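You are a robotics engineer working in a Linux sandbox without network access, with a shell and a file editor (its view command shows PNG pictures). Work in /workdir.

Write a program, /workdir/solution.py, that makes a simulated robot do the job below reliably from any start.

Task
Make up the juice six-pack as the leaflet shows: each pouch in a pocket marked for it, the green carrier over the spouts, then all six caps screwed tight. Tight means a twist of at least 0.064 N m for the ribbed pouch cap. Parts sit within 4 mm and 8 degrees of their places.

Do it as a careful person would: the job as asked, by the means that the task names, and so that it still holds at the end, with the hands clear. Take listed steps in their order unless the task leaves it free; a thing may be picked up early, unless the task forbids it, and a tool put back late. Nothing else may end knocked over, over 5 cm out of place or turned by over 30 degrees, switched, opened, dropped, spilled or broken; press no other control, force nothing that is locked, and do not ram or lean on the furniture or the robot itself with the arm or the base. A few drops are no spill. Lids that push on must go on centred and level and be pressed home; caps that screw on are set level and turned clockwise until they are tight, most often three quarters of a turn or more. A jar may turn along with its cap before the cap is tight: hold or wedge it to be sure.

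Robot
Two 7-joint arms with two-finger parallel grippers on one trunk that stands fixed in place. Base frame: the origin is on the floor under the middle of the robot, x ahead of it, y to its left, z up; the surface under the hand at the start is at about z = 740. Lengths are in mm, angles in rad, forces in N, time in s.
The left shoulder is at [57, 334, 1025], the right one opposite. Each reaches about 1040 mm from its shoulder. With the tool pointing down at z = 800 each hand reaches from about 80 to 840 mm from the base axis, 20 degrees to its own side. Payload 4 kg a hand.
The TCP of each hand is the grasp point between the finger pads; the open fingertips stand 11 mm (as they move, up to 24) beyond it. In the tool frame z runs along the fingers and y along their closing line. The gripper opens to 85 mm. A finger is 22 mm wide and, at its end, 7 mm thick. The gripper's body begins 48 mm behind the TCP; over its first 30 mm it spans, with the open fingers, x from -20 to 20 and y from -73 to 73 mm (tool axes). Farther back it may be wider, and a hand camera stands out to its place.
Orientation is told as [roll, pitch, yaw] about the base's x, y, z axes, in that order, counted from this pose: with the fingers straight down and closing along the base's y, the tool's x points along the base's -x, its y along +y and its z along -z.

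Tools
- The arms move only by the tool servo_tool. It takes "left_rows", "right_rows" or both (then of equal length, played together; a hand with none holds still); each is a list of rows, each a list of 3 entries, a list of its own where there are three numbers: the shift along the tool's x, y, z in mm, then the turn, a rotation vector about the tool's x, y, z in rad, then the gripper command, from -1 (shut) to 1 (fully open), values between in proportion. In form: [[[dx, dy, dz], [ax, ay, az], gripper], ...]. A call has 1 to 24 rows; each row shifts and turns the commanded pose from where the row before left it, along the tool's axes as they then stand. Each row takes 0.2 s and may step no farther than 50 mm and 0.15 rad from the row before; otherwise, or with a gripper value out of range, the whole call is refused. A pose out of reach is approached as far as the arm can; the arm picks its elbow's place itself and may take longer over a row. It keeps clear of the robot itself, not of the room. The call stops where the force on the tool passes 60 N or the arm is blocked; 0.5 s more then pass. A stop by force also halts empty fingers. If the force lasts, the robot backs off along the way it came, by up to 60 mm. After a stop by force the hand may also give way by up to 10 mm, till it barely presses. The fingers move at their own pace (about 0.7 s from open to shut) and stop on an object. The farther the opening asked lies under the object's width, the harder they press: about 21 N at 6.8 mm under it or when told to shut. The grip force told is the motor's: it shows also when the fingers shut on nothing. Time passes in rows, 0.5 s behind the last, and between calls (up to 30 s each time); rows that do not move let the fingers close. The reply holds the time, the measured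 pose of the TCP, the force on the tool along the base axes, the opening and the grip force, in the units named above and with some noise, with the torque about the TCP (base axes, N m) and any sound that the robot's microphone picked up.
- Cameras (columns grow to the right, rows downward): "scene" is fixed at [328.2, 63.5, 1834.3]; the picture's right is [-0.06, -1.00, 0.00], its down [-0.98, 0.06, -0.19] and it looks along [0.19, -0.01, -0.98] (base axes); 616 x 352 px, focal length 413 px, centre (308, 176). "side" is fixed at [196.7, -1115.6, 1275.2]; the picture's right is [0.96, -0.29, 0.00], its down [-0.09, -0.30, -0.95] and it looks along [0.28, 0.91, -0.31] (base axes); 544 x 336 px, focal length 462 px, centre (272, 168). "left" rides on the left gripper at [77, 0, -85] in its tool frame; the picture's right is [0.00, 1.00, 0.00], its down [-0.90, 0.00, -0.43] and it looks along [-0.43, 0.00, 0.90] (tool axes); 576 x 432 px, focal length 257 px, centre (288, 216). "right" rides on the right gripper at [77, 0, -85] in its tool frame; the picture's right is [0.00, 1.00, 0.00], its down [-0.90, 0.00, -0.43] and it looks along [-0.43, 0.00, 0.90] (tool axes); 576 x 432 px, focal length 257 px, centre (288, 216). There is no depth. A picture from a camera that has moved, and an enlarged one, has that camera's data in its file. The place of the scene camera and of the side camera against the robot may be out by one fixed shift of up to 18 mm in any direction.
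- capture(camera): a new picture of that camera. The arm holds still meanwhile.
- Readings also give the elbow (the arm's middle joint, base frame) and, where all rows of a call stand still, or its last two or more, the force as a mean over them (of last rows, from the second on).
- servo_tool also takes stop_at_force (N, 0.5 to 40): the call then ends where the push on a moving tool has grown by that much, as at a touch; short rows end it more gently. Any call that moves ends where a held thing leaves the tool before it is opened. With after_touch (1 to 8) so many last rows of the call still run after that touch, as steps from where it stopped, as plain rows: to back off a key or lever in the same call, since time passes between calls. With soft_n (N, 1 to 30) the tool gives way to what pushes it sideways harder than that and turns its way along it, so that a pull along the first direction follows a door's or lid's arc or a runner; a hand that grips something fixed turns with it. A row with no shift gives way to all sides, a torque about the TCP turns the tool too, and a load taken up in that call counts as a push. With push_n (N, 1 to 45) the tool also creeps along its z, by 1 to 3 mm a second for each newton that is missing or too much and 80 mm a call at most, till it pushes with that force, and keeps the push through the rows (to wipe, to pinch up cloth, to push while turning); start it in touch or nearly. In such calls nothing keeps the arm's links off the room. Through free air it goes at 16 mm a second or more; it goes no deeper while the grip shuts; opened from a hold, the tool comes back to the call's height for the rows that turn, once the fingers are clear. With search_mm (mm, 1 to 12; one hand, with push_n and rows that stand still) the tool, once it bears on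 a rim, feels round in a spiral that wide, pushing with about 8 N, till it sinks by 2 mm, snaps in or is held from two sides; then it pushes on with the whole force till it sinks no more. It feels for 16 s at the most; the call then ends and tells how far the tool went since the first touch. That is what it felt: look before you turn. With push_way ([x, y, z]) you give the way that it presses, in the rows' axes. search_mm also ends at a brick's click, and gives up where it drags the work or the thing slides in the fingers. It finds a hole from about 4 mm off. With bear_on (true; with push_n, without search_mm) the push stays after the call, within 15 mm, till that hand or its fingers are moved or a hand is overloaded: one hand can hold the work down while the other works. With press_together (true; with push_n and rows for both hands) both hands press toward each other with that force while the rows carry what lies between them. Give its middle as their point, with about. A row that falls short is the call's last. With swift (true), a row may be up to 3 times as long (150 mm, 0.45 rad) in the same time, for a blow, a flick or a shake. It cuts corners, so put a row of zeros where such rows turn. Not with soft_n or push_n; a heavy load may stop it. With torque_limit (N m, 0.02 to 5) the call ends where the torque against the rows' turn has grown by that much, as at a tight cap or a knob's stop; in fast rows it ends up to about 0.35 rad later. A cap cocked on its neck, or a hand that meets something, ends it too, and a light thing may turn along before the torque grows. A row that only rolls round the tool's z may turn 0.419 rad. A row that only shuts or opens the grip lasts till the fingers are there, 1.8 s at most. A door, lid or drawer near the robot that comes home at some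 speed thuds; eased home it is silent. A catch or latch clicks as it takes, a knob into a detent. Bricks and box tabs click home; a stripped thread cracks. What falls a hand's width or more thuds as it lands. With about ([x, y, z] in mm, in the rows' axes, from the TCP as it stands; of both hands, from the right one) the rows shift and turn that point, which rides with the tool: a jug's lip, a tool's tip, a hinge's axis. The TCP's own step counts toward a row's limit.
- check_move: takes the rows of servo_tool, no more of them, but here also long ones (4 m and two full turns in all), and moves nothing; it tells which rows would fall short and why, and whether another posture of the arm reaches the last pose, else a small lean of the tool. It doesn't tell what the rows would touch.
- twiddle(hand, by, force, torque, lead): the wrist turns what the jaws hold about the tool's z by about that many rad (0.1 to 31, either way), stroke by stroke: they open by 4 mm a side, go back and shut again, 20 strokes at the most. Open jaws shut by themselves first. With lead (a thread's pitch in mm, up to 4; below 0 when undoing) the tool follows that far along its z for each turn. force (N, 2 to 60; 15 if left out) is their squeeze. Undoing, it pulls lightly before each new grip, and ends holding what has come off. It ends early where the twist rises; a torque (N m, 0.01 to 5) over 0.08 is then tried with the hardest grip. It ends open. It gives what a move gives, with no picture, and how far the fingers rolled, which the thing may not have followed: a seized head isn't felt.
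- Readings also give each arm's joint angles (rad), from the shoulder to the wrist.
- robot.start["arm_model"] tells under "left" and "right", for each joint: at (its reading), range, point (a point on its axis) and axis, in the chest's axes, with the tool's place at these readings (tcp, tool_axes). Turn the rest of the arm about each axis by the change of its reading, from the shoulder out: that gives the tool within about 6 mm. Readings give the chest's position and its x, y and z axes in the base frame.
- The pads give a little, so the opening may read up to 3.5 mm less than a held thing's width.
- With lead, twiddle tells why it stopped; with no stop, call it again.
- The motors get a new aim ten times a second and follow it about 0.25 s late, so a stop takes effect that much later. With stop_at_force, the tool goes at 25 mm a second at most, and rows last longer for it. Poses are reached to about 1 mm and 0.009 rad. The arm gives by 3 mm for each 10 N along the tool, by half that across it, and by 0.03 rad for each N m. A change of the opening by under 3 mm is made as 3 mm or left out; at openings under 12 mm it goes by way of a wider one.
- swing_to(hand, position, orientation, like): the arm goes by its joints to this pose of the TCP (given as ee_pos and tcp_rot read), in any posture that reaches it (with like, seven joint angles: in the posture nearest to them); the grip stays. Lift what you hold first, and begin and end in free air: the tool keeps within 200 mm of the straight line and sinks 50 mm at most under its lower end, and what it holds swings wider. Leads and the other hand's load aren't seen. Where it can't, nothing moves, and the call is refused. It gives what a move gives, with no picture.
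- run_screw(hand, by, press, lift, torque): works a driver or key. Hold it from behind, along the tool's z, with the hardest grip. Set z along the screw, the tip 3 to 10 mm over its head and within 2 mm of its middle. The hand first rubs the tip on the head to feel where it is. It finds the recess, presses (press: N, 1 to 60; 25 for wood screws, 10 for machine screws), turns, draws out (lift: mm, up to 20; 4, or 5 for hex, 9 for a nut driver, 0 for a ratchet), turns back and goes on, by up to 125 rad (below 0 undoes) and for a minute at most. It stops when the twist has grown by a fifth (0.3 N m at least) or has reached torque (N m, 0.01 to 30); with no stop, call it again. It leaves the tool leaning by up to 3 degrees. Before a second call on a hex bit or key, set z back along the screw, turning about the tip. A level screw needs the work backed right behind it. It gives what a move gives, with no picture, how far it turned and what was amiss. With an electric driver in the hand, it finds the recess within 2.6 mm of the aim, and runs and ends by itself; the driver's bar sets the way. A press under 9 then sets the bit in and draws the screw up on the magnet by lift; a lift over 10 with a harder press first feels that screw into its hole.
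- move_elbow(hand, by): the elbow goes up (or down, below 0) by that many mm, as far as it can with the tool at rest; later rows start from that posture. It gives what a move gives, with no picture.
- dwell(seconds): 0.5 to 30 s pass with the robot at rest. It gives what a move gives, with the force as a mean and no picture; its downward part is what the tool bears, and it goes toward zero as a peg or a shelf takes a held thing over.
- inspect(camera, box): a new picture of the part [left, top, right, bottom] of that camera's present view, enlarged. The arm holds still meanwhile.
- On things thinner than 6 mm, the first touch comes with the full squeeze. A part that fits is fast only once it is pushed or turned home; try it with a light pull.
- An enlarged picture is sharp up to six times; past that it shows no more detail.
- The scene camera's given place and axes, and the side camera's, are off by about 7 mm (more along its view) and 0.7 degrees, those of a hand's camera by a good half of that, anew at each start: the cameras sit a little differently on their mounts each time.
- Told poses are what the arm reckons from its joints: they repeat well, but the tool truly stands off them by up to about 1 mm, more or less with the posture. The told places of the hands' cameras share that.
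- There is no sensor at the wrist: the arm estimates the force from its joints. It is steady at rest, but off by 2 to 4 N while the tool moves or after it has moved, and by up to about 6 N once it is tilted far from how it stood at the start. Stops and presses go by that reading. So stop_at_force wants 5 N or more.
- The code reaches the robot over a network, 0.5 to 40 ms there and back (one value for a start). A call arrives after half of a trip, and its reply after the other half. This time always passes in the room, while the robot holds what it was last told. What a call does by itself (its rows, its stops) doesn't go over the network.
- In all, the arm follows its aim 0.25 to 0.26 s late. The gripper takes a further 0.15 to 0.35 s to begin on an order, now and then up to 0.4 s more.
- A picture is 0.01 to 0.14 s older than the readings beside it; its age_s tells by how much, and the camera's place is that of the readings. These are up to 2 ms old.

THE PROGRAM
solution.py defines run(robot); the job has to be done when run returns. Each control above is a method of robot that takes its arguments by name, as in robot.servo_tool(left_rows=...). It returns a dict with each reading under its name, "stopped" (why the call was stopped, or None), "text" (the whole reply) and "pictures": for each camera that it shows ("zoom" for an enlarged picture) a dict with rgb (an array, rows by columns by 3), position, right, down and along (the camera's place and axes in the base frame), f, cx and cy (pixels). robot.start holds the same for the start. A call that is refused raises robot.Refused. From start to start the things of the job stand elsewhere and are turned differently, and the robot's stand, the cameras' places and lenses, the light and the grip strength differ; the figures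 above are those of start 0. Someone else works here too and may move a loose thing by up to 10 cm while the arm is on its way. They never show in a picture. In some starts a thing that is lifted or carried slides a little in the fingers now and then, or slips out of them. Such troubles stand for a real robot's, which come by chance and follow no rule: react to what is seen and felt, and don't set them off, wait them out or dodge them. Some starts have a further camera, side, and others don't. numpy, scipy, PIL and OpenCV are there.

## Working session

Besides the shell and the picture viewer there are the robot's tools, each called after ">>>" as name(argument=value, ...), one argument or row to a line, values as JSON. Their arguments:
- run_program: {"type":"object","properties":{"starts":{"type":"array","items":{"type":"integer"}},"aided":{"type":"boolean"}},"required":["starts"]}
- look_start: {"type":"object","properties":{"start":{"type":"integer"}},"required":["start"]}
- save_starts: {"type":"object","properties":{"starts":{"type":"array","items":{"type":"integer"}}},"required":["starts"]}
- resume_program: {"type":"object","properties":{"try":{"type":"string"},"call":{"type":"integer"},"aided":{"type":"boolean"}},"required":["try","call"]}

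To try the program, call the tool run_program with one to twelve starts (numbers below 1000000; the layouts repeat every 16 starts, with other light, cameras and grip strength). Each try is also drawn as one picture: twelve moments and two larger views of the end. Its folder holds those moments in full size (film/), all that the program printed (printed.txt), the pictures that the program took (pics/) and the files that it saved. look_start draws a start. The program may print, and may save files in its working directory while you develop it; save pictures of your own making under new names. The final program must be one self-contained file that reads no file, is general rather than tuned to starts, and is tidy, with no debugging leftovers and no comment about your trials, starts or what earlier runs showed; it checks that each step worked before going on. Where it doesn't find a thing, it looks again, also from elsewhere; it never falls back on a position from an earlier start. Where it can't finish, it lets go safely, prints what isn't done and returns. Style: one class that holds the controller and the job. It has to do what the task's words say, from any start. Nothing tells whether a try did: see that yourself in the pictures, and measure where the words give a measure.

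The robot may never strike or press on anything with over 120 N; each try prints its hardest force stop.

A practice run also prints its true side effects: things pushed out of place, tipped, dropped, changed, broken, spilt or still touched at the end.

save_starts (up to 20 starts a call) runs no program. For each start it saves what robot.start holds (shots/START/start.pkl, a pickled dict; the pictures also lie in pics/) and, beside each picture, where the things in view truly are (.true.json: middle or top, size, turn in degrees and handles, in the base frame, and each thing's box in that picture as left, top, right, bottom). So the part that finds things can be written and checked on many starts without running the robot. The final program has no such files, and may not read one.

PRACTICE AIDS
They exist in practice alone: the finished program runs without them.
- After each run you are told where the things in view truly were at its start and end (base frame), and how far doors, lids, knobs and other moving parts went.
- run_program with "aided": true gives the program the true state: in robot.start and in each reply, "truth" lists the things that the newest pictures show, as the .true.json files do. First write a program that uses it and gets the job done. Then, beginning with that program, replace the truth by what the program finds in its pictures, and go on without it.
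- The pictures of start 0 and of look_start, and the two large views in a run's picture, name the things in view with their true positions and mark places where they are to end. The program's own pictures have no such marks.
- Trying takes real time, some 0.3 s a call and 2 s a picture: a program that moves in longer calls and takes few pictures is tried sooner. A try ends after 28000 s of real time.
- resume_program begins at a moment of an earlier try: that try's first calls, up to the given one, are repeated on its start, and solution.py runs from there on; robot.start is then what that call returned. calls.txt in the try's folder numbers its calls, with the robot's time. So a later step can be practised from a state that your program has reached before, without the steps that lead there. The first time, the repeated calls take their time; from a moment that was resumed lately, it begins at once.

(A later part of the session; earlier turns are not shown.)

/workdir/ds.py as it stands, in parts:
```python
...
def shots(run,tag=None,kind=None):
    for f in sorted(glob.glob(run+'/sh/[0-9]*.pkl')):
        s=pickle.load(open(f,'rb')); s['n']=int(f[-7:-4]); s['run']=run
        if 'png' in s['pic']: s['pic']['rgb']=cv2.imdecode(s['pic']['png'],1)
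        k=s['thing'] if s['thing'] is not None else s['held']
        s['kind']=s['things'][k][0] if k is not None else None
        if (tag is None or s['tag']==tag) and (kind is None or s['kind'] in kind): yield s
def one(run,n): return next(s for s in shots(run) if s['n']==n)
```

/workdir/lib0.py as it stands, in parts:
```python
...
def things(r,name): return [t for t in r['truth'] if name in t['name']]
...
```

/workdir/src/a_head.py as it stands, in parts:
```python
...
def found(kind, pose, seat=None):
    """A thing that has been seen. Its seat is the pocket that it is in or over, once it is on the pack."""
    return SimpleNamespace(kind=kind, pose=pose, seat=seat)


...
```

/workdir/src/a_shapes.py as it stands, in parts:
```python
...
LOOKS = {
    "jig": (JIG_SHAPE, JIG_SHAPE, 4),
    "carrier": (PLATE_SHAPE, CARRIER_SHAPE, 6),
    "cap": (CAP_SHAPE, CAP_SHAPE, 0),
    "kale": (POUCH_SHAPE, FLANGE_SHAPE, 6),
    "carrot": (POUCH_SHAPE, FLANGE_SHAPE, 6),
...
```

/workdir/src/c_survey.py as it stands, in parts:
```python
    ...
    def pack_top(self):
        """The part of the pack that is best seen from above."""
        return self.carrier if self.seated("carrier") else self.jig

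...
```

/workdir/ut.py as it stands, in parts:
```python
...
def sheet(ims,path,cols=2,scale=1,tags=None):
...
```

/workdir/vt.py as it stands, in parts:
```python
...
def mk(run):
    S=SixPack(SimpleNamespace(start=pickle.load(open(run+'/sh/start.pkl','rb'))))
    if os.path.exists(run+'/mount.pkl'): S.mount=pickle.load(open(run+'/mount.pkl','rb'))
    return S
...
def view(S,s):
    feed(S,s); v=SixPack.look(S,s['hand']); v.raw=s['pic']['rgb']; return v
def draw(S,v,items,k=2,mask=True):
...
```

```bash
cd /workdir && cat >> vt.py <<'E'
def live(s,S=None):
    S=S or mk(s['run']); S.mount=s['mount']; S.grey=s['grey']; S.things=[found(*t) for t in s['things']]
    if S.things: S.jig=S.things[0]; S.carrier=next((t for t in S.things if t.kind=='carrier'),None)
    return S,view(S,s)
E
cat > q.py <<'E'
from vt import *
ims=[]
for run,n in (('018_start1',13),('018_start6',47),('018_start6',100),('018_start6',54),('018_start8',None),('018_start13',None)):
    s=one('runs/'+run,n) if n else [s for s in shots('runs/'+run,'inspect')][6]
    S,v=live(s); t=S.pack_top(); ims.append(draw(S,v,[(LOOKS[t.kind][1],t.pose)],k=2))
sheet(ims,'v/a.png',3,0.55)
E
python3 q.py; sed -n '47,100p' runs/018_start13/log.txt | cut -c1-130; grep -h "sight\|SIGHT" runs/018_start{8,13}/log.txt | cut -c1-100
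```

```text
STEP the carrier is not over the spouts 179.5
  !play left 189.2 None [704.8, 76.1, 990.3] [744.4, 35.8, 980.2] [0.1, -0.6, 1.4] 85.3
   insp 32 kale 0 0.89 [1.6, 0.6, 1.4] 0.0 err [0.4, 0.4, 1.4] 0.6
   insp 32 kale 1 0.97 [1.2, 1.3, 0.5] 0.0 err [0.1, 0.3, 0.5] 0.6
   insp 32 kale 2 0.89 [1.5, -0.3, 0.6] 0.0 err [0.4, -0.0, 0.6] -0.4
   insp 32 carrot 3 0.86 [1.3, 0.2, 0.9] 0.0 err [0.3, -0.1, 0.9] 0.6
   insp 32 carrot 4 0.88 [1.2, 0.4, 0.7] 0.0 err [-0.6, 0.2, 0.7] -0.4
   insp 32 carrot 5 0.92 [0.4, 1.4, 1.1] 0.0 err [-0.4, -0.5, 1.1] 0.6
  inspect 32 jig [0.79, 0.92] [-1.3, -1.0] err [-0.1, -0.3, 0.0] -0.4
  loc 33 carrier [0.64, 0.99] [-0.9, -0.0] err [0.3, 0.3, 0.5] -0.1
  loc 34 carrier [0.58, 0.93] [0.0, 0.0] err [0.3, 0.3, 0.5] -0.1
  take carrier left [737.3, 215.3] cost 6.6 lean 10 4.8 42.0
  inhand 35 carrier 0.87 [-0.2, -0.5, -0.2] [-0.3, -0.2, -0.0] err [0.0, -0.3, 0.3] -0.2 TILT 4
  lower 0.0 [0.7, 0.2, 5.1] 
   insp 37 carrier 0 1.0 [-0.0, -0.0, 0.1] 0.1 err [1.0, -0.7, 0.6] -0.4
   insp 37 kale 0 0.62 [0.8, -0.8, 0.0] 0.0 err [0.1, 0.4, 0.0] 0.5
   insp 37 kale 1 0.79 [0.8, 0.2, 0.0] 0.0 err [0.2, 0.6, 0.0] 0.5
   insp 37 kale 2 0.67 [1.1, -1.1, 0.0] 0.0 err [0.6, 0.5, 0.0] -0.5
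   insp 37 carrot 3 0.62 [1.0, -1.4, 0.0] 0.0 err [0.6, -0.3, 0.0] 0.5
   insp 37 carrot 4 0.67 [1.2, -1.0, 0.0] 0.0 err [-0.1, 0.3, 0.0] -0.5
   insp 37 carrot 5 0.71 [0.7, 0.3, 0.0] 0.0 err [0.4, -0.2, 0.0] 0.5
  inspect 37 carrier [0.72, 0.87] [-0.7, 0.8] err [1.0, -0.6, 0.5] -0.4
STEP the pouch in pocket 6 has no cap 222.9
  loc 38 cap [0.98, 1.0] [0.2, -1.0] err [0.2, 0.0, 0.5]
  loc 39 cap [0.96, 0.97] [-0.1, -0.1] err [0.1, -0.1, 0.5]
  take cap left [494.1, 49.9] cost 1.2 lean 15 27.6 43.2
  inhand 40 cap 0.9 [-0.0, -0.0, 0.1] [0.0, 0.0, -0.0] err [-0.3, -0.8, -0.5]
  sight 40 carrier [0.41, 0.8] [-0.5, 0.1] -0.1 err [0.6, -0.6, 0.5] -0.5
  lower 0.0 [0.0, 1.2, 4.8] 
  loc 41 cap [0.97, 0.97] [-0.3, -0.4] err [-0.3, -0.5, -0.1]
STEP the cap over pocket 6 is not tight 244.2
  loc 42 cap [0.96, 0.94] [-0.1, -0.2] err [-0.4, -0.8, -0.1]
  tw 15.0 0.035 the twist at the wrist ro
   insp 44 carrier 0 1.0 [-1.0, 0.6, 0.3] 0.2 err [0.4, -0.7, 0.8] -0.5
   insp 44 kale 0 0.62 [0.7, -1.0, 0.0] 0.0 err [0.5, 0.3, 0.0] 0.4
   insp 44 kale 1 0.83 [0.3, -0.2, 0.0] 0.0 err [0.3, 0.3, 0.0] 0.4
   insp 44 kale 2 0.67 [1.1, -1.4, 0.0] 0.0 err [1.2, 0.3, 0.0] -0.6
   insp 44 carrot 3 0.71 [1.0, -1.5, 0.0] 0.0 err [0.9, -0.5, 0.0] 0.4
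   insp 44 carrot 4 0.79 [1.2, -1.0, 0.0] 0.0 err [0.3, 0.1, 0.0] -0.6
   insp 44 cap 5 0.98 [-0.5, 0.5, 111.0] 0.0 err [-0.2, -0.1, 1.5]
  inspect 44 carrier [0.68, 0.8] [1.0, -0.1] err [0.5, -0.7, 0.5] -0.5
STEP the pouch in pocket 5 has no cap 313.7
  loc 45 cap [0.97, 1.0] [-0.7, -0.2] err [0.8, -0.7, 0.5]
  loc 46 cap [0.96, 0.97] [-0.0, -0.2] err [0.8, -0.9, 0.5]
  take cap left [461.8, 208.1] cost 1.4 lean 20 27.6 44.3
  inhand 47 cap 1.0 [-0.3, 0.0, -0.8] [0.0, 0.0, 0.0] err [-0.3, 0.2, -0.2]
  sight 47 carrier [0.29, 0.75] [-0.0, 0.7] -0.0 err [0.5, -0.0, 0.5] -0.6
  lower 0.0 [0.4, -1.4, 5.0] 
  loc 48 cap [0.98, 1.0] [-0.3, -1.4] err [-0.0, -0.7, -0.1]
STEP the cap over pocket 5 is not tight 337.4
  loc 49 cap [0.96, 1.0] [0.2, 0.6] err [0.2, -0.1, -0.1]
  tw 15.0 0.035 the twist at the wrist ro
   insp 51 carrier 0 1.0 [-0.8, 0.8, 0.0] 0.0 err [0.5, -0.2, 0.5] -0.1
   insp 51 kale 0 0.71 [1.0, -1.1, 0.0] 0.0 err [1.0, 0.1, 0.0] 0.8
  sight 9 jig [0.45, 1.0] [-1.6, 0.1] -0.1 err [-1.6, 1.8, 0.0] -0.3
  sight 13 jig [0.64, 0.76] [1.4, 0.1] 0.0 err [-0.2, 1.9, 0.0] -0.3
  sight 17 jig [0.83, 0.79] [-0.9, -0.1] -0.1 err [-1.1, 1.9, 0.0] -0.3
  sight 21 jig [0.41, 0.86] [0.8, -0.3] 0.1 err [-0.2, 1.5, -0.0] -0.2
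  sight 25 jig [0.55, 0.82] [-0.6, 0.1] 0.0 err [-0.8, 1.7, -0.0] -0.2
  sight 29 jig [0.31, 0.53] [0.1, -0.3] 0.1 err [-0.7, 1.4, -0.0] -0.1
  sight 40 carrier [0.46, 0.59] [0.0, 0.6] 0.0 err [-1.0, 0.8, 0.5] -0.4
  sight 47 carrier [0.42, 0.75] [-0.6, 0.0] -0.0 err [-0.1, 0.8, 0.5] -0.1
  sight 54 carrier [0.37, 0.75] [-0.9, 0.4] -0.1 err [-1.0, 1.4, 0.5] -0.2
  sight 61 carrier [0.4, 0.6] [0.4, -0.5] -0.1 err [0.4, -0.0, 0.5] 0.2
  sight 68 carrier [0.43, 0.59] [-0.3, -0.0] 0.1 err [-0.6, 0.8, 0.5] -0.3
  sight 75 carrier [0.33, 0.57] [0.3, 0.3] -0.1 err [0.3, 1.4, 0.5] 0.5
  sight 9 jig [0.66, 0.73] [0.4, 0.5] -0.0 err [1.0, 0.2, 0.0] -0.5
  sight 13 jig [0.76, 0.72] [0.7, 0.2] -0.0 err [1.7, 0.4, 0.0] -0.5
  sight 17 jig [0.51, 0.55] [-1.5, -0.8] -0.0 err [0.2, -0.4, 0.0] -0.5
  sight 21 jig [0.41, 0.95] [0.2, 1.0] -0.0 err [0.4, 0.5, 0.0] -0.6
  sight 25 jig [0.52, 0.9] [0.8, -0.0] 0.0 err [1.2, 0.5, 0.0] -0.5
  sight 29 jig [0.61, 0.8] [0.0, 0.2] 0.1 err [1.3, 0.7, 0.0] -0.4
  sight 40 carrier [0.41, 0.8] [-0.5, 0.1] -0.1 err [0.6, -0.6, 0.5] -0.5
  sight 47 carrier [0.29, 0.75] [-0.0, 0.7] -0.0 err [0.5, -0.0, 0.5] -0.6
  !SIGHT 54 carrier [0.18, 0.66] [0.0, 0.0] 0.0 err [0.5, -0.2, 0.5] -0.1
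  sight 63 carrier [0.51, 0.7] [-0.3, 0.8] -0.0 err [0.3, 0.6, 0.5] -0.2
  sight 70 carrier [0.38, 0.71] [-0.3, -0.7] 0.0 err [0.2, -0.7, 0.5] 0.0
  sight 77 carrier [0.35, 0.51] [-0.3, 0.3] 0.2 err [0.5, 0.1, 0.5] 0.3
  sight 84 carrier [0.34, 0.45] [0.1, 0.1] 0.0 err [-0.0, -0.5, 0.5] -0.5
```

View /workdir/v/a.png

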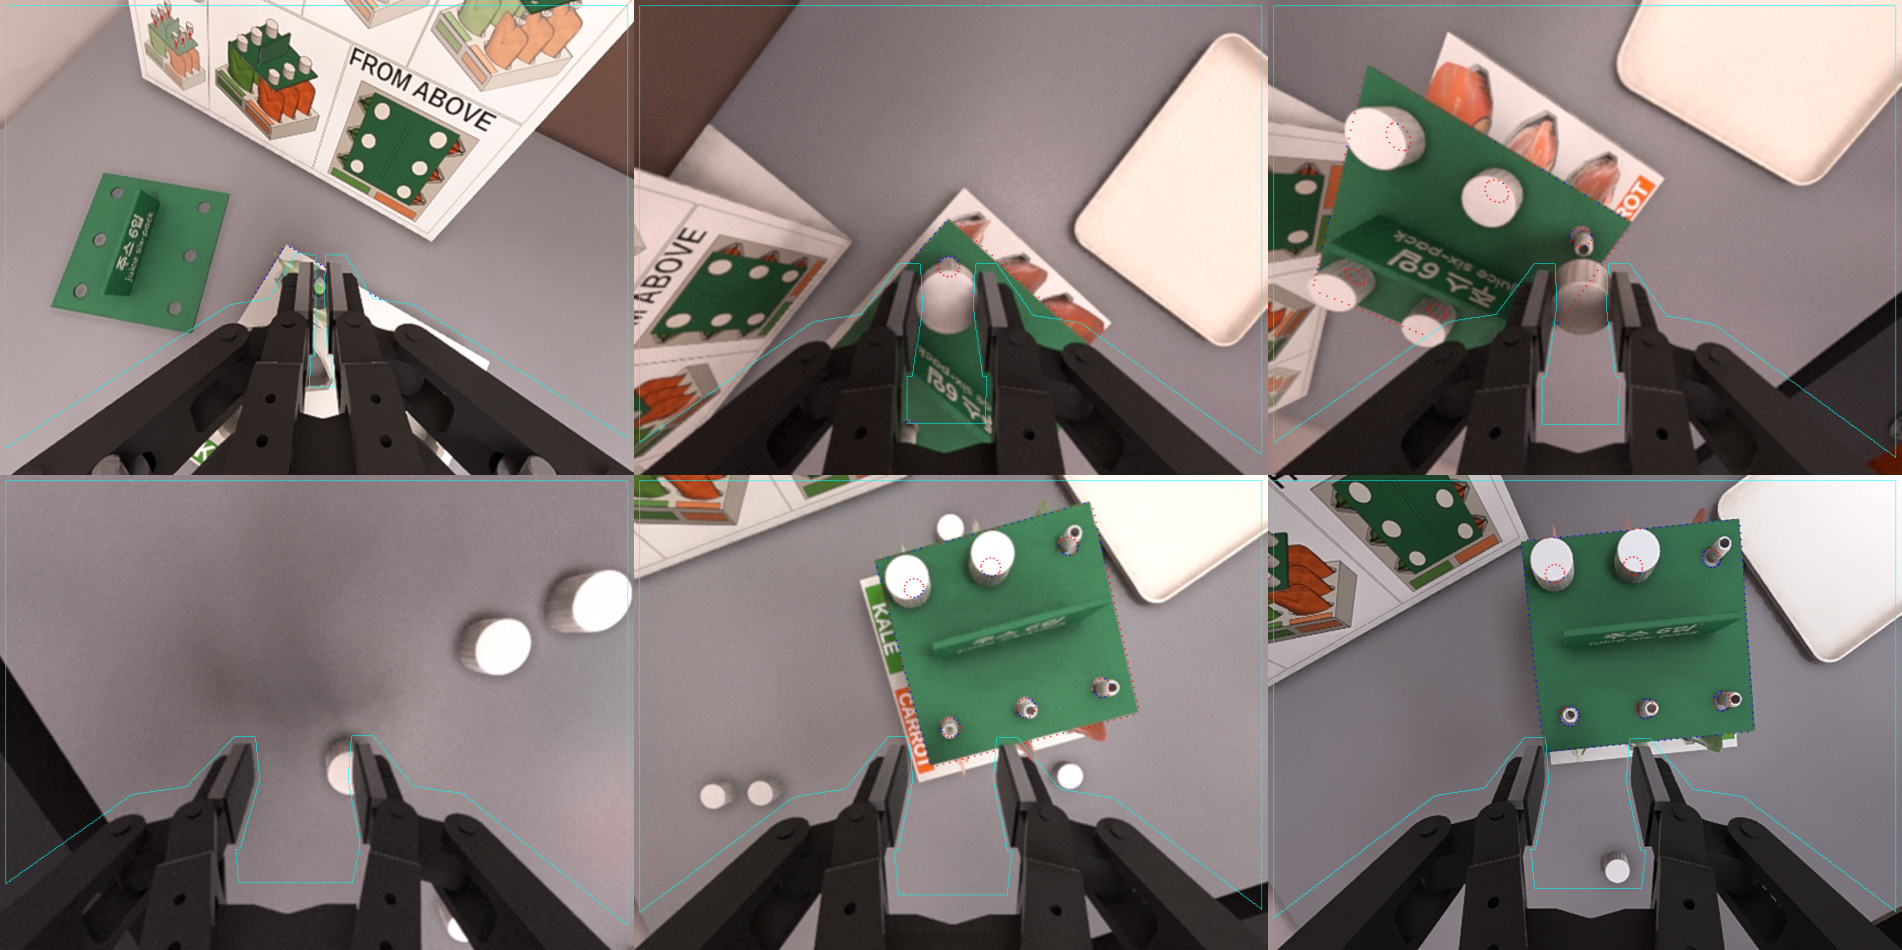

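```bash
cd /workdir && wc -l src/*.py && cat src/a_head.py src/a_shapes.py
```

```text
  133 src/a_head.py
   81 src/a_shapes.py
  236 src/b_ctrl.py
  160 src/c_see.py
  233 src/c_survey.py
  253 src/d_job.py
   85 src/dev.py
  106 src/dev_aided.py
 1287 total
"""Make up the juice six-pack: pouches into the jig, the carrier over the spouts, six caps tight.

Lengths are in mm and poses are 4 x 4 matrices in the base frame. The frame of a thing has its
origin under the thing's middle and its z upward. A hand's pose is chosen by a heading (the side on
which its camera rides) and a lean about the closing line, which is what reaches the far pockets.
"""
from collections import Counter
from types import SimpleNamespace

import cv2
import numpy as np
from scipy import ndimage
from scipy.spatial.transform import Rotation

SIDES = {"left": 1, "right": -1}
FLAVOURS = ("kale", "carrot")

# The parts.
GRID = np.array([(x, y, 0.0) for x in (-53, 53) for y in (-58, 0, 58)])  # pockets and holes
GRID_IN_JIG = np.array([0.0, 9.0, 14.0])  # the middle of the pockets' floors
JIG_HEIGHT = 44.0
TRAY_FLOOR = 4.0
SEAM_HEIGHT, FLANGE_HEIGHT, POUCH_HEIGHT = 98.0, 106.0, 124.0
PLATE_THICKNESS = 3.0
CAP_RADIUS, CAP_HEIGHT = 14.0, 19.0
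CAP_SET, CAP_HOME = 114.4, 109.9  # a cap's rim over the pouch's foot, set on and screwed home
THREAD_LEAD, THREAD_TURN = 3.0, 3 * np.pi
TIGHT = 0.1  # N m, with a margin over the 0.064 that is asked

# Solids for keeping clear: height of the middle, half sizes, rounding of the upright edges.
POUCH_SOLIDS = [(35, (31, 8, 35), 10), (84, (40, 5, 14), 4), (111, (0, 0, 13), 9)]
SOLIDS = {
    "jig": [(22, (106, 97, 22), 0)],
    "carrier": [(1.5, (78, 80, 1.5), 0), (23, (2.5, 55, 20), 0)],
    "fin": [(23, (2.5, 55, 20), 0)],
    "cap": [(9.5, (0, 0, 9.5), CAP_RADIUS)],
    "hand": [(200, (0, 0, 210), 90)],
    "kale": POUCH_SOLIDS,
    "carrot": POUCH_SOLIDS,
}

# Grips: the fingertips' height on the thing, the opening to come with, the openings that hold it,
# and the height of its foot over the table when it is carried.
POUCH_GRIP = SimpleNamespace(tips=FLANGE_HEIGHT + 2, opening=32, holds=(4.5, 13), carry=150)
GRIPS = {
    "kale": POUCH_GRIP,
    "carrot": POUCH_GRIP,
    "carrier": SimpleNamespace(tips=8, opening=32, holds=(2, 8), carry=160),
    "cap": SimpleNamespace(tips=3, opening=46, holds=(24, 31), carry=180),
}
PINCH = np.array([0.0, 0.0, 16.0])  # the point between the pads that lies on a held thing's axis
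LEANS = np.radians(np.arange(0, 46, 5))
HEADINGS = np.radians(np.arange(-180, 180, 10))
STROKE = np.radians(80)
TRAVEL_HEIGHT = 195.0  # of the pinch over the table: clears the finished pack
HOVER = 40.0
PARKING = {"left": (450, 340, 330), "right": (420, -560, 330)}  # the height is over the table
ELBOW_UP = [0.0, 0.4, 0.0, 1.3, 0.0, 1.4, 0.0]  # joint angles with the wrist unwound
TRIES = 5
NUDGES = [(0, 0, 0), (0, 0, 0), (1.5, 0, 0), (-1.5, 0, 0), (0, 1.5, 0), (0, -1.5, 0)]  # from set-down to set-down

# The work area, and where each hand looks it over from: x, y, heading and lean in degrees.
AREA_MIDDLE, AREA_HALF = (620, 60), (340, 560)
LOOKOUTS = {
    "left": [(400, 310, 0, 15), (640, 300, 0, 25), (620, 140, -55, 25)],
    "right": [(620, -30, 55, 25), (640, -220, 0, 25), (430, -190, 0, 20)],
}
LOOKOUT_HEIGHT = 320.0


def frame(position=(0, 0, 0), turn=(0, 0, 0)):
    """The pose with this position and rotation vector."""
    pose = np.eye(4)
    pose[:3, :3] = cv2.Rodrigues(np.array(turn, float))[0]
    pose[:3, 3] = position
    return pose


def standing(x, y, z, yaw=0.0):
    return frame((x, y, z), (0, 0, yaw))


def raised(pose, height):
    return frame((0, 0, height)) @ pose


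def placed(pose, points):
    return np.asarray(points, float) @ pose[:3, :3].T + pose[:3, 3]


def turn_of(pose):
    return Rotation.from_matrix(pose[:3, :3]).as_rotvec()


def yaw_of(pose):
    return np.arctan2(pose[1, 0], pose[0, 0])


def apart(a, b):
    """The level distance between two poses."""
    return np.hypot(*(a[:2, 3] - b[:2, 3]))


def wrapped(angle):
    return (angle + np.pi) % (2 * np.pi) - np.pi


def leaning(heading, lean):
    """The tool's axes, pointing down but for the lean, with the pinch at the origin."""
    return frame(turn=(0, 0, heading)) @ frame(turn=(0, -lean, 0)) @ frame(turn=(np.pi, 0, 0)) @ frame(-PINCH)


def grasp(kind, heading, lean):
    """The tool's pose in the frame of a thing that it holds."""
    height = GRIPS[kind].tips + 8 * np.cos(lean) + 11 * np.sin(lean)
    return raised(leaning(heading, lean), height)


def found(kind, pose, seat=None):
    """A thing that has been seen. Its seat is the pocket that it is in or over, once it is on the pack."""
    return SimpleNamespace(kind=kind, pose=pose, seat=seat)


def hand_balls(opening):
    """Balls (x, y, z, radius in the tool frame) that cover fingers, wrist and camera."""
    half = opening / 2
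    balls = [(x, half + 3.5, z, 4) for x in (-7, 0, 7) for z in (19, 11, 3, -5, -12)]
    balls += [(x, half + 8, z, 7) for x in (-5, 5) for z in (-6, -16, -26)]
    balls += [(0, half + 18, -38, 14), (0, 48 + half / 4, -58, 14), (0, 25, -62, 22), (0, 42, -82, 18)]
    balls += [(0, 8, -100, 40), (55, 20, -175, 35)]
    balls += [(x, -y, z, r) for x, y, z, r in balls]
    balls += [(0, 0, z, 48) for z in (-145, -190, -235, -280, -315)]
    return np.array(balls + [(83, 0, -98, 24), (55, 0, -110, 15)], float)


# Shapes are arrays of edge points. A row holds the point, the edge's direction (the material lies on
# its left), the colour step into the material (zeros: any) and when it shows: always (0), or only
# while the wall at the edge faces the camera (1) or faces away from it (-1).
BRIGHT, DARK, GREEN, ANY = np.array([[0.58, 0.58, 0.58], [-0.58, -0.58, -0.58], [-0.8, 0.6, 0], [0, 0, 0]])


def edges(points, directions, step, shows):
    return np.column_stack([points, directions, np.tile([*step, shows], (len(points), 1))])


def path(corners, step=ANY, shows=0, spacing=5):
    parts = []
    for a, b in zip(np.array(corners[:-1], float), np.array(corners[1:], float)):
        length = np.linalg.norm(b - a)
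        shares = np.linspace(0, 1, max(round(length / spacing), 1) + 2)[1:-1, None]
        parts.append(edges(a + shares * (b - a), np.tile((b - a) / length, (len(shares), 1)), step, shows))
    return np.vstack(parts)


def oblong(middle, half_x, half_y, step=ANY, shows=0):
    corners = [(half_x, half_y, 0), (-half_x, half_y, 0), (-half_x, -half_y, 0), (half_x, -half_y, 0)]
    return path(np.add(corners + corners[:1], middle), step, shows)


def circle(middle, radius, step=ANY, shows=0, count=32):
    """A disc's rim or, with a radius below zero, a hole's."""
    angles = (np.arange(count) + 0.5) * 2 * np.pi / count
    out = np.column_stack([np.cos(angles), np.sin(angles), 0 * angles])
    return edges(middle + abs(radius) * out, np.sign(radius) * np.cross((0, 0, 1), out), step, shows)


def plate(height, shows):
    holes = [circle(hole + (0, 0, height), -7.25, GREEN, shows, 16) for hole in GRID]
    return np.vstack(holes + [oblong((0, 0, height), 78, 80, GREEN, shows)])


JIG_SHAPE = oblong((0, 0, JIG_HEIGHT), 106, 97, BRIGHT)
POCKET = [(44, 0, 0), (30, -13, 0), (12, -21, 0), (-12, -21, 0), (-30, -13, 0), (-44, 0, 0)]
EMPTY_JIG_SHAPE = np.vstack([JIG_SHAPE] + [path(np.multiply(POCKET, side) + pocket + (0, 9, JIG_HEIGHT))
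                                           for pocket in GRID for side in (1, -1)])
PLATE_SHAPE = plate(PLATE_THICKNESS, 0)
CARRIER_SHAPE = np.vstack([plate(PLATE_THICKNESS, -1), plate(0, 1)])
CAP_SHAPE = circle((0, 0, CAP_HEIGHT), CAP_RADIUS - 0.1, BRIGHT)
FLANGE_SHAPE = circle((0, 0, FLANGE_HEIGHT), 10.5)
BORE_SHAPE = circle((0, 0, POUCH_HEIGHT), -3.5, BRIGHT, count=12)
POUCH_SHAPE = np.vstack([FLANGE_SHAPE, BORE_SHAPE] + [path([(14 * side, 0, SEAM_HEIGHT), (43 * side, 0, SEAM_HEIGHT)], spacing=4)
                                                      for side in (1, -1)])
FINGER = [[(11, 49, 7.2), (11, 43, 7.2)], [(8, 42.85, 11), (-10, 42.85, 11)], [(-11, 42.8, 8), (-11, 42.8, -20)]]
FINGERS_SHAPE = np.vstack([path(np.multiply(line, (1, side, 1))[::side], DARK, spacing=1.5) for line in FINGER for side in (1, -1)])

# For each kind: the shape to search for, the shape to fit, and how far it may be turned, in degrees.
LOOKS = {
    "jig": (JIG_SHAPE, JIG_SHAPE, 4),
    "carrier": (PLATE_SHAPE, CARRIER_SHAPE, 6),
    "cap": (CAP_SHAPE, CAP_SHAPE, 0),
    "kale": (POUCH_SHAPE, FLANGE_SHAPE, 6),
    "carrot": (POUCH_SHAPE, FLANGE_SHAPE, 6),
}

# Points that tell colours: on the jig's two labels, inside a pouch, and the corners of a pouch's hull.
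LABELS = np.array([[(middle + x, -86 + y, JIG_HEIGHT) for x in range(-40, 41, 4) for y in (-5, 0, 5)] for middle in (-53, 53)], float)
POUCH_INSIDE = np.array([(x, y, z) for x in (-30, -24, -18, 18, 24, 30) for y in (-5, 5) for z in (30, 50, 70)], float)
POUCH_HULL = np.array([(half * x, side * (1 + bulge * (1 - x * x)), z) for z, half, bulge in ((3, 40, 14), (50, 42, 15), (97, 43, 0))
                       for x in np.linspace(-1, 1, 9) for side in (1, -1)])


def coloured(colours):
    """How far these colours are from grey toward green or orange, from 0 to 1."""
    return np.clip((1 - colours[..., 2] / (colours[..., :2].max(axis=-1) + 1e-6)) / 0.3, 0, 1)


def hand_hulls(opening):
    """Sets of points in the tool frame whose hulls cover the fingers and the gripper's body."""
    half = opening / 2
    tip = np.sqrt(57.2 ** 2 - (half - 4.9) ** 2) - 32
    pad = [(x, y, z) for x in (-11, 11) for y, z in ((half, tip), (half + 7, tip), (half, tip - 38), (half + 16, tip - 38))]
    links = [(x, y, z) for x in (-17, 17) for y, z in ((half + 2, tip - 38), (half + 26, tip - 44), (7, -72), (70, -72))]
    body = [(x, y, z) for x, z in ((-20, -50), (22, -52), (22, -75)) for y in (0, 38)]
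    return [np.multiply(hull, (1, side, 1)) for hull in (pad, links, body) for side in (1, -1)]
```

```bash
cd /workdir && cat src/b_ctrl.py
```

```text
class SixPack:
    """The controller of both arms and the job that they do."""

    def __init__(self, robot):
        self.robot = robot
        self.now = robot.start
        self.aim = {hand: self.tool(hand) for hand in SIDES}
        self.opening = {hand: 85.0 for hand in SIDES}
        self.held = {hand: None for hand in SIDES}
        self.grip = {hand: None for hand in SIDES}
        self.mount = {hand: np.eye(4) for hand in SIDES}
        self.shoulder = {}
        for hand in SIDES:
            model = robot.start["arm_model"][hand]
            shoulder, elbow, wrist = np.array(model["point"])[[1, 3, 5]]
            self.shoulder[hand] = robot.start["chest position"] + shoulder @ robot.start["chest axes"]
            self.arm_length = np.linalg.norm(elbow - shoulder) + np.linalg.norm(wrist - elbow)
            self.hand_length = np.linalg.norm(model["tcp"] - wrist)
        self.at_work = None
        self.table = 740.0
        self.things = []
        self.jig = self.carrier = self.columns = self.back = None
        self.wall = 480.0
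        self.grey, self.overview, self.surveys = {}, [], 0
        self.origin = None
        self.turned, self.tight = [0.0] * len(GRID), [False] * len(GRID)

    # ------------------------------------------------------------------ moving

    def tool(self, hand):
        """The measured pose of a hand."""
        pose = frame(self.now[hand + "_ee_pos"])
        pose[:3, :3] = Rotation.from_euler("xyz", self.now[hand + "_tcp_rot"]).as_matrix() @ np.diag([-1, 1, -1])
        return pose

    @staticmethod
    def heading(hand, pose):
        """A pose's heading, counted within the turn that this hand's wrist can make."""
        middle = -0.7 * SIDES[hand]
        return middle + wrapped(np.arctan2(pose[..., 0, 1], -pose[..., 1, 1]) - middle)

    def legs(self, hand, start, goal, step):
        """The way from pose to pose, as lists of poses that each start and end gently."""
        headings = [self.heading(hand, pose) for pose in (start, goal)]
        points = [placed(pose, PINCH) for pose in (start, goal)]
        first, last = [frame(turn=(0, 0, -h)) @ frame(turn=turn_of(p)) for h, p in zip(headings, (start, goal))]
        lean = turn_of(first.T @ last)
        turn = abs(headings[1] - headings[0]) + np.linalg.norm(lean)
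        rows = 1.5 * max(np.linalg.norm(points[1] - points[0]) / step, turn / 0.14, 0.01)
        count = int(np.ceil(rows / 22))
        eased = np.linspace(0, 1, int(np.ceil(rows / count)) + 1)[1:]
        eased = eased * eased * (3 - 2 * eased)
        return [[standing(*(points[0] + s * (points[1] - points[0])), headings[0] + s * (headings[1] - headings[0]))
                 @ first @ frame(turn=s * lean) @ frame(-PINCH) for s in (leg + eased) / count]
                for leg in range(count)]

    def play(self, hand, steps, **options):
        """Send (pose, opening) steps as the rows of one call. True if they all ran."""
        rows, before = [], self.aim[hand]
        for pose, opening in steps:
            change = np.linalg.inv(before) @ pose
            rows.append([change[:3, 3].tolist(), turn_of(change).tolist(), min(opening / 42.5 - 1, 1.0)])
            before = pose
        self.now = self.robot.servo_tool(**{hand + "_rows": rows}, **options)
        self.opening[hand] = steps[-1][1]
        miss = np.linalg.inv(before) @ self.tool(hand)
        if self.now["stopped"] or np.linalg.norm(miss[:3, 3]) > 5 or np.linalg.norm(turn_of(miss)) > 0.05:
            self.aim[hand] = self.tool(hand)
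            return False
        self.aim[hand] = before @ frame(0.2 * miss[:3, 3], 0.2 * turn_of(miss))
        return True

    def move(self, hand, *goals, step=40, **options):
        """Go through these poses in straight lines. True if the hand got there."""
        calls, start = [[]], self.aim[hand]
        for goal in goals:
            for leg in self.legs(hand, start, goal, step):
                if len(calls[-1]) + len(leg) > 24:
                    calls.append([])
                calls[-1] += [(pose, self.opening[hand]) for pose in leg]
            start = goal
        return all(self.play(hand, steps, **options) for steps in calls)

    def travel(self, hand, goal):
        """Go up to a safe height over the table, across, and down to the goal."""
        self.take_turn(hand)
        height = self.table + TRAVEL_HEIGHT
        if self.held[hand]:
            height = self.table + GRIPS[self.held[hand].kind].carry + placed(self.grip[hand], PINCH)[2]
        ends = [(pose, height - placed(pose, PINCH)[2]) for pose in (self.aim[hand], goal)]
        self.tuck_elbow(hand)
        arrived = self.move(hand, *[raised(pose, lift) for pose, lift in ends if lift > 1], goal)
        self.tuck_elbow(hand)
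        return arrived

    def lower(self, hand, goal):
        """Feel the way down to the goal. Returns how far above it something stopped the hand."""
        short = np.inf
        while not self.move(hand, goal, step=6, stop_at_force=6):
            before, short = short, self.tool(hand)[2, 3] - goal[2, 3]
            if short > before - 1 or short < 0.5 or (self.held[hand] and not self.holding(hand)):
                return max(short, 0.0)
        return 0.0

    def jaws(self, hand, opening):
        self.play(hand, [(self.aim[hand], opening)])

    def holding(self, hand, kind=None):
        """Whether the jaws are shut on a thing of the right width."""
        least, most = GRIPS[kind or self.held[hand].kind].holds
        return self.opening[hand] == 0 and least < self.now[hand + "_opening"] < most

    def take_turn(self, hand):
        """Give this hand the room over the job; the other one goes aside."""
        if self.at_work not in (None, hand):
            self.park(self.at_work)
        self.at_work = hand

    def parking(self, hand):
        return raised(frame(PARKING[hand]), self.table)

    def park(self, hand):
        """Swing a hand aside by the joints, which also unwinds its wrist and brings its elbow up."""
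        lift = self.table + TRAVEL_HEIGHT + 50 - placed(self.aim[hand], PINCH)[2]
        if lift > 5:
            self.move(hand, raised(self.aim[hand], lift))
        goal = self.parking(hand) @ leaning(0, 0)
        try:
            self.now = self.robot.swing_to(hand=hand, position=goal[:3, 3].tolist(), orientation=[0, 0, np.pi], like=ELBOW_UP)
            self.aim[hand] = self.tool(hand)
        except self.robot.Refused:
            self.move(hand, goal)
        self.at_work = None

    def tuck_elbow(self, hand):
        if self.now[hand + "_elbow"][1] > self.wall - 95:
            self.now = self.robot.move_elbow(hand=hand, by=40)

    # ------------------------------------------------------------------ planning

    def room(self, poses, opening, things):
        """The least gap between the hand at each of these poses and the things, the leaflets or the wall."""
        balls = hand_balls(opening)
        points = np.einsum("nij,bj->nbi", poses[:, :3, :3], balls[:, :3]) + poses[:, None, :3, 3]
        gap = self.wall - points[..., 1]
        for thing in things:
            local = (points - thing.pose[:3, 3]) @ thing.pose[:3, :3]
            for middle, half, rounding in SOLIDS[thing.kind]:
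                out = np.maximum(np.abs(local - (0, 0, middle)) - half, 0)
                level = np.maximum(np.hypot(out[..., 0], out[..., 1]) - rounding, 0)
                gap = np.minimum(gap, np.hypot(level, out[..., 2]))
        if self.back is not None:
            for aside in (-0.7, 0, 0.7):
                foot = np.interp(points[..., 1] + aside * balls[:, 3], *self.back)
                gap = np.minimum(gap, foot + 0.3 * (points[..., 2] - self.table) - points[..., 0])
        return (gap - balls[:, 3]).min(axis=1)

    def strain(self, hand, poses, opening=None, things=()):
        """How unwelcome each pose is to the arm: stretched, twisted or close to things."""
        poses = np.array(poses).reshape(-1, 4, 4)
        wrist = poses[:, :3, 3] - self.hand_length * poses[:, :3, 2] - self.shoulder[hand]
        slack = self.arm_length - np.linalg.norm(wrist, axis=1)
        twist = np.abs(self.heading(hand, poses) - np.arctan2(wrist[:, 1], wrist[:, 0]) + 0.35 * SIDES[hand])
        cost = (np.maximum(30 - slack, 0) / 12) ** 2 + (twist / 2) ** 2
        cost[(slack < 5) | (slack > 460) | (twist > 2.45)] = np.inf
        able = np.isfinite(cost)
        if opening is not None and able.any():
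            idle = [found("hand", self.parking(other)) for other in SIDES if other != hand]
            room = self.room(poses[able], opening, list(things) + idle)
            cost[able] += np.where(room > 0, (np.maximum(12 - room, 0) / 3) ** 2, np.inf)
        return cost

    def others(self, *left_out):
        return [thing for thing in self.things if not any(thing is other for other in left_out)]

    def strain_at(self, hand, thing, pose, grips, things):
        """The strain of these grips on a thing at this pose, and on the way up from there."""
        poses, opening = pose @ grips, GRIPS[thing.kind].opening
        lift = self.table + GRIPS[thing.kind].carry - pose[2, 3]
        return (self.strain(hand, poses, opening, things)
                + self.strain(hand, raised(poses, HOVER), opening, things) / 2
                + self.strain(hand, raised(poses, lift)))

    def plan_carry(self, thing, goal):
        """The hand, grip and end pose for carrying a pouch or the carrier to this pose."""
        if thing.kind == "carrier":
            choices = [(frame((0, shift, 0)) @ grasp("carrier", heading, lean), lean + abs(shift) / 80)
                       for heading in (-np.pi / 2, np.pi / 2) for lean in LEANS for shift in (0, -20, 20)]
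            rolls = np.radians([0, -2, 2, -4, 4])
        else:
            choices = [(grasp(thing.kind, heading, lean), lean) for heading in HEADINGS for lean in LEANS]
            rolls = [0]
        grips, awkward = map(np.array, zip(*choices))
        things, plans = self.others(thing), []
        for hand in SIDES:
            taking = self.strain_at(hand, thing, thing.pose, grips, things)
            for about in (0, np.pi):
                for roll in rolls:
                    turn = frame(turn=(0, 0, about)) @ frame((0, 0, 53 * abs(roll)), (0, roll, 0))
                    cost = taking + self.strain_at(hand, thing, goal @ turn, grips, things)
                    cost += 3 * awkward + 50 * abs(roll)
                    best = cost.argmin()
                    plans.append(SimpleNamespace(cost=cost[best], hand=hand, grip=grips[best], turn=turn))
        return min(plans, key=lambda plan: plan.cost)

    def cap_grips(self, hand, cap, pose, things):
        """For each lean, the strain and heading of the best grip on a cap that stands at this pose."""
        grips = np.array([grasp("cap", heading, lean) for lean in LEANS for heading in HEADINGS])
        cost = self.strain_at(hand, cap, pose, grips, things).reshape(len(LEANS), -1)
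        return cost.min(axis=1), HEADINGS[cost.argmin(axis=1)]

    def screw_grips(self, hand, pouch, stroke):
        """For each lean, the strain and middle heading of the best stroke at a cap on this pouch."""
        grips = np.array([grasp("cap", heading, lean) for lean in LEANS for heading in HEADINGS])
        poses = frame(placed(pouch.pose, (0, 0, CAP_SET))) @ grips
        things = [thing for thing in self.others(pouch) if thing.kind == "cap" and thing.seat != pouch.seat]
        fin = found("fin", self.carrier.pose)
        cost = self.strain(hand, poses, 40, things + [fin]).reshape(len(LEANS), -1)
        each_way = int(round(stroke / 2 / (HEADINGS[1] - HEADINGS[0])))
        cost = ndimage.maximum_filter1d(cost, 2 * each_way + 1, axis=1, mode="wrap")
        cost += self.strain(hand, raised(poses, 50)).reshape(cost.shape) / 2 + 3 * LEANS[:, None]
        return cost.min(axis=1), HEADINGS[cost.argmin(axis=1)]

    def plan_cap(self, cap, ends):
        """The hand, grip and turn for carrying a cap; ends gives a hand's grips where it is to go."""
        plans = []
        for hand in SIDES:
            taking, headings = self.cap_grips(hand, cap, cap.pose, self.others(cap))
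            giving, end_headings = ends(hand)
            best = np.argmin(taking + giving + LEANS)
            cost = (taking + giving + LEANS)[best] + (hand != self.at_work)
            turn = frame(turn=(0, 0, end_headings[best] - headings[best]))
            plans.append(SimpleNamespace(cost=cost, hand=hand, grip=grasp("cap", headings[best], LEANS[best]), turn=turn))
        return min(plans, key=lambda plan: plan.cost)
```

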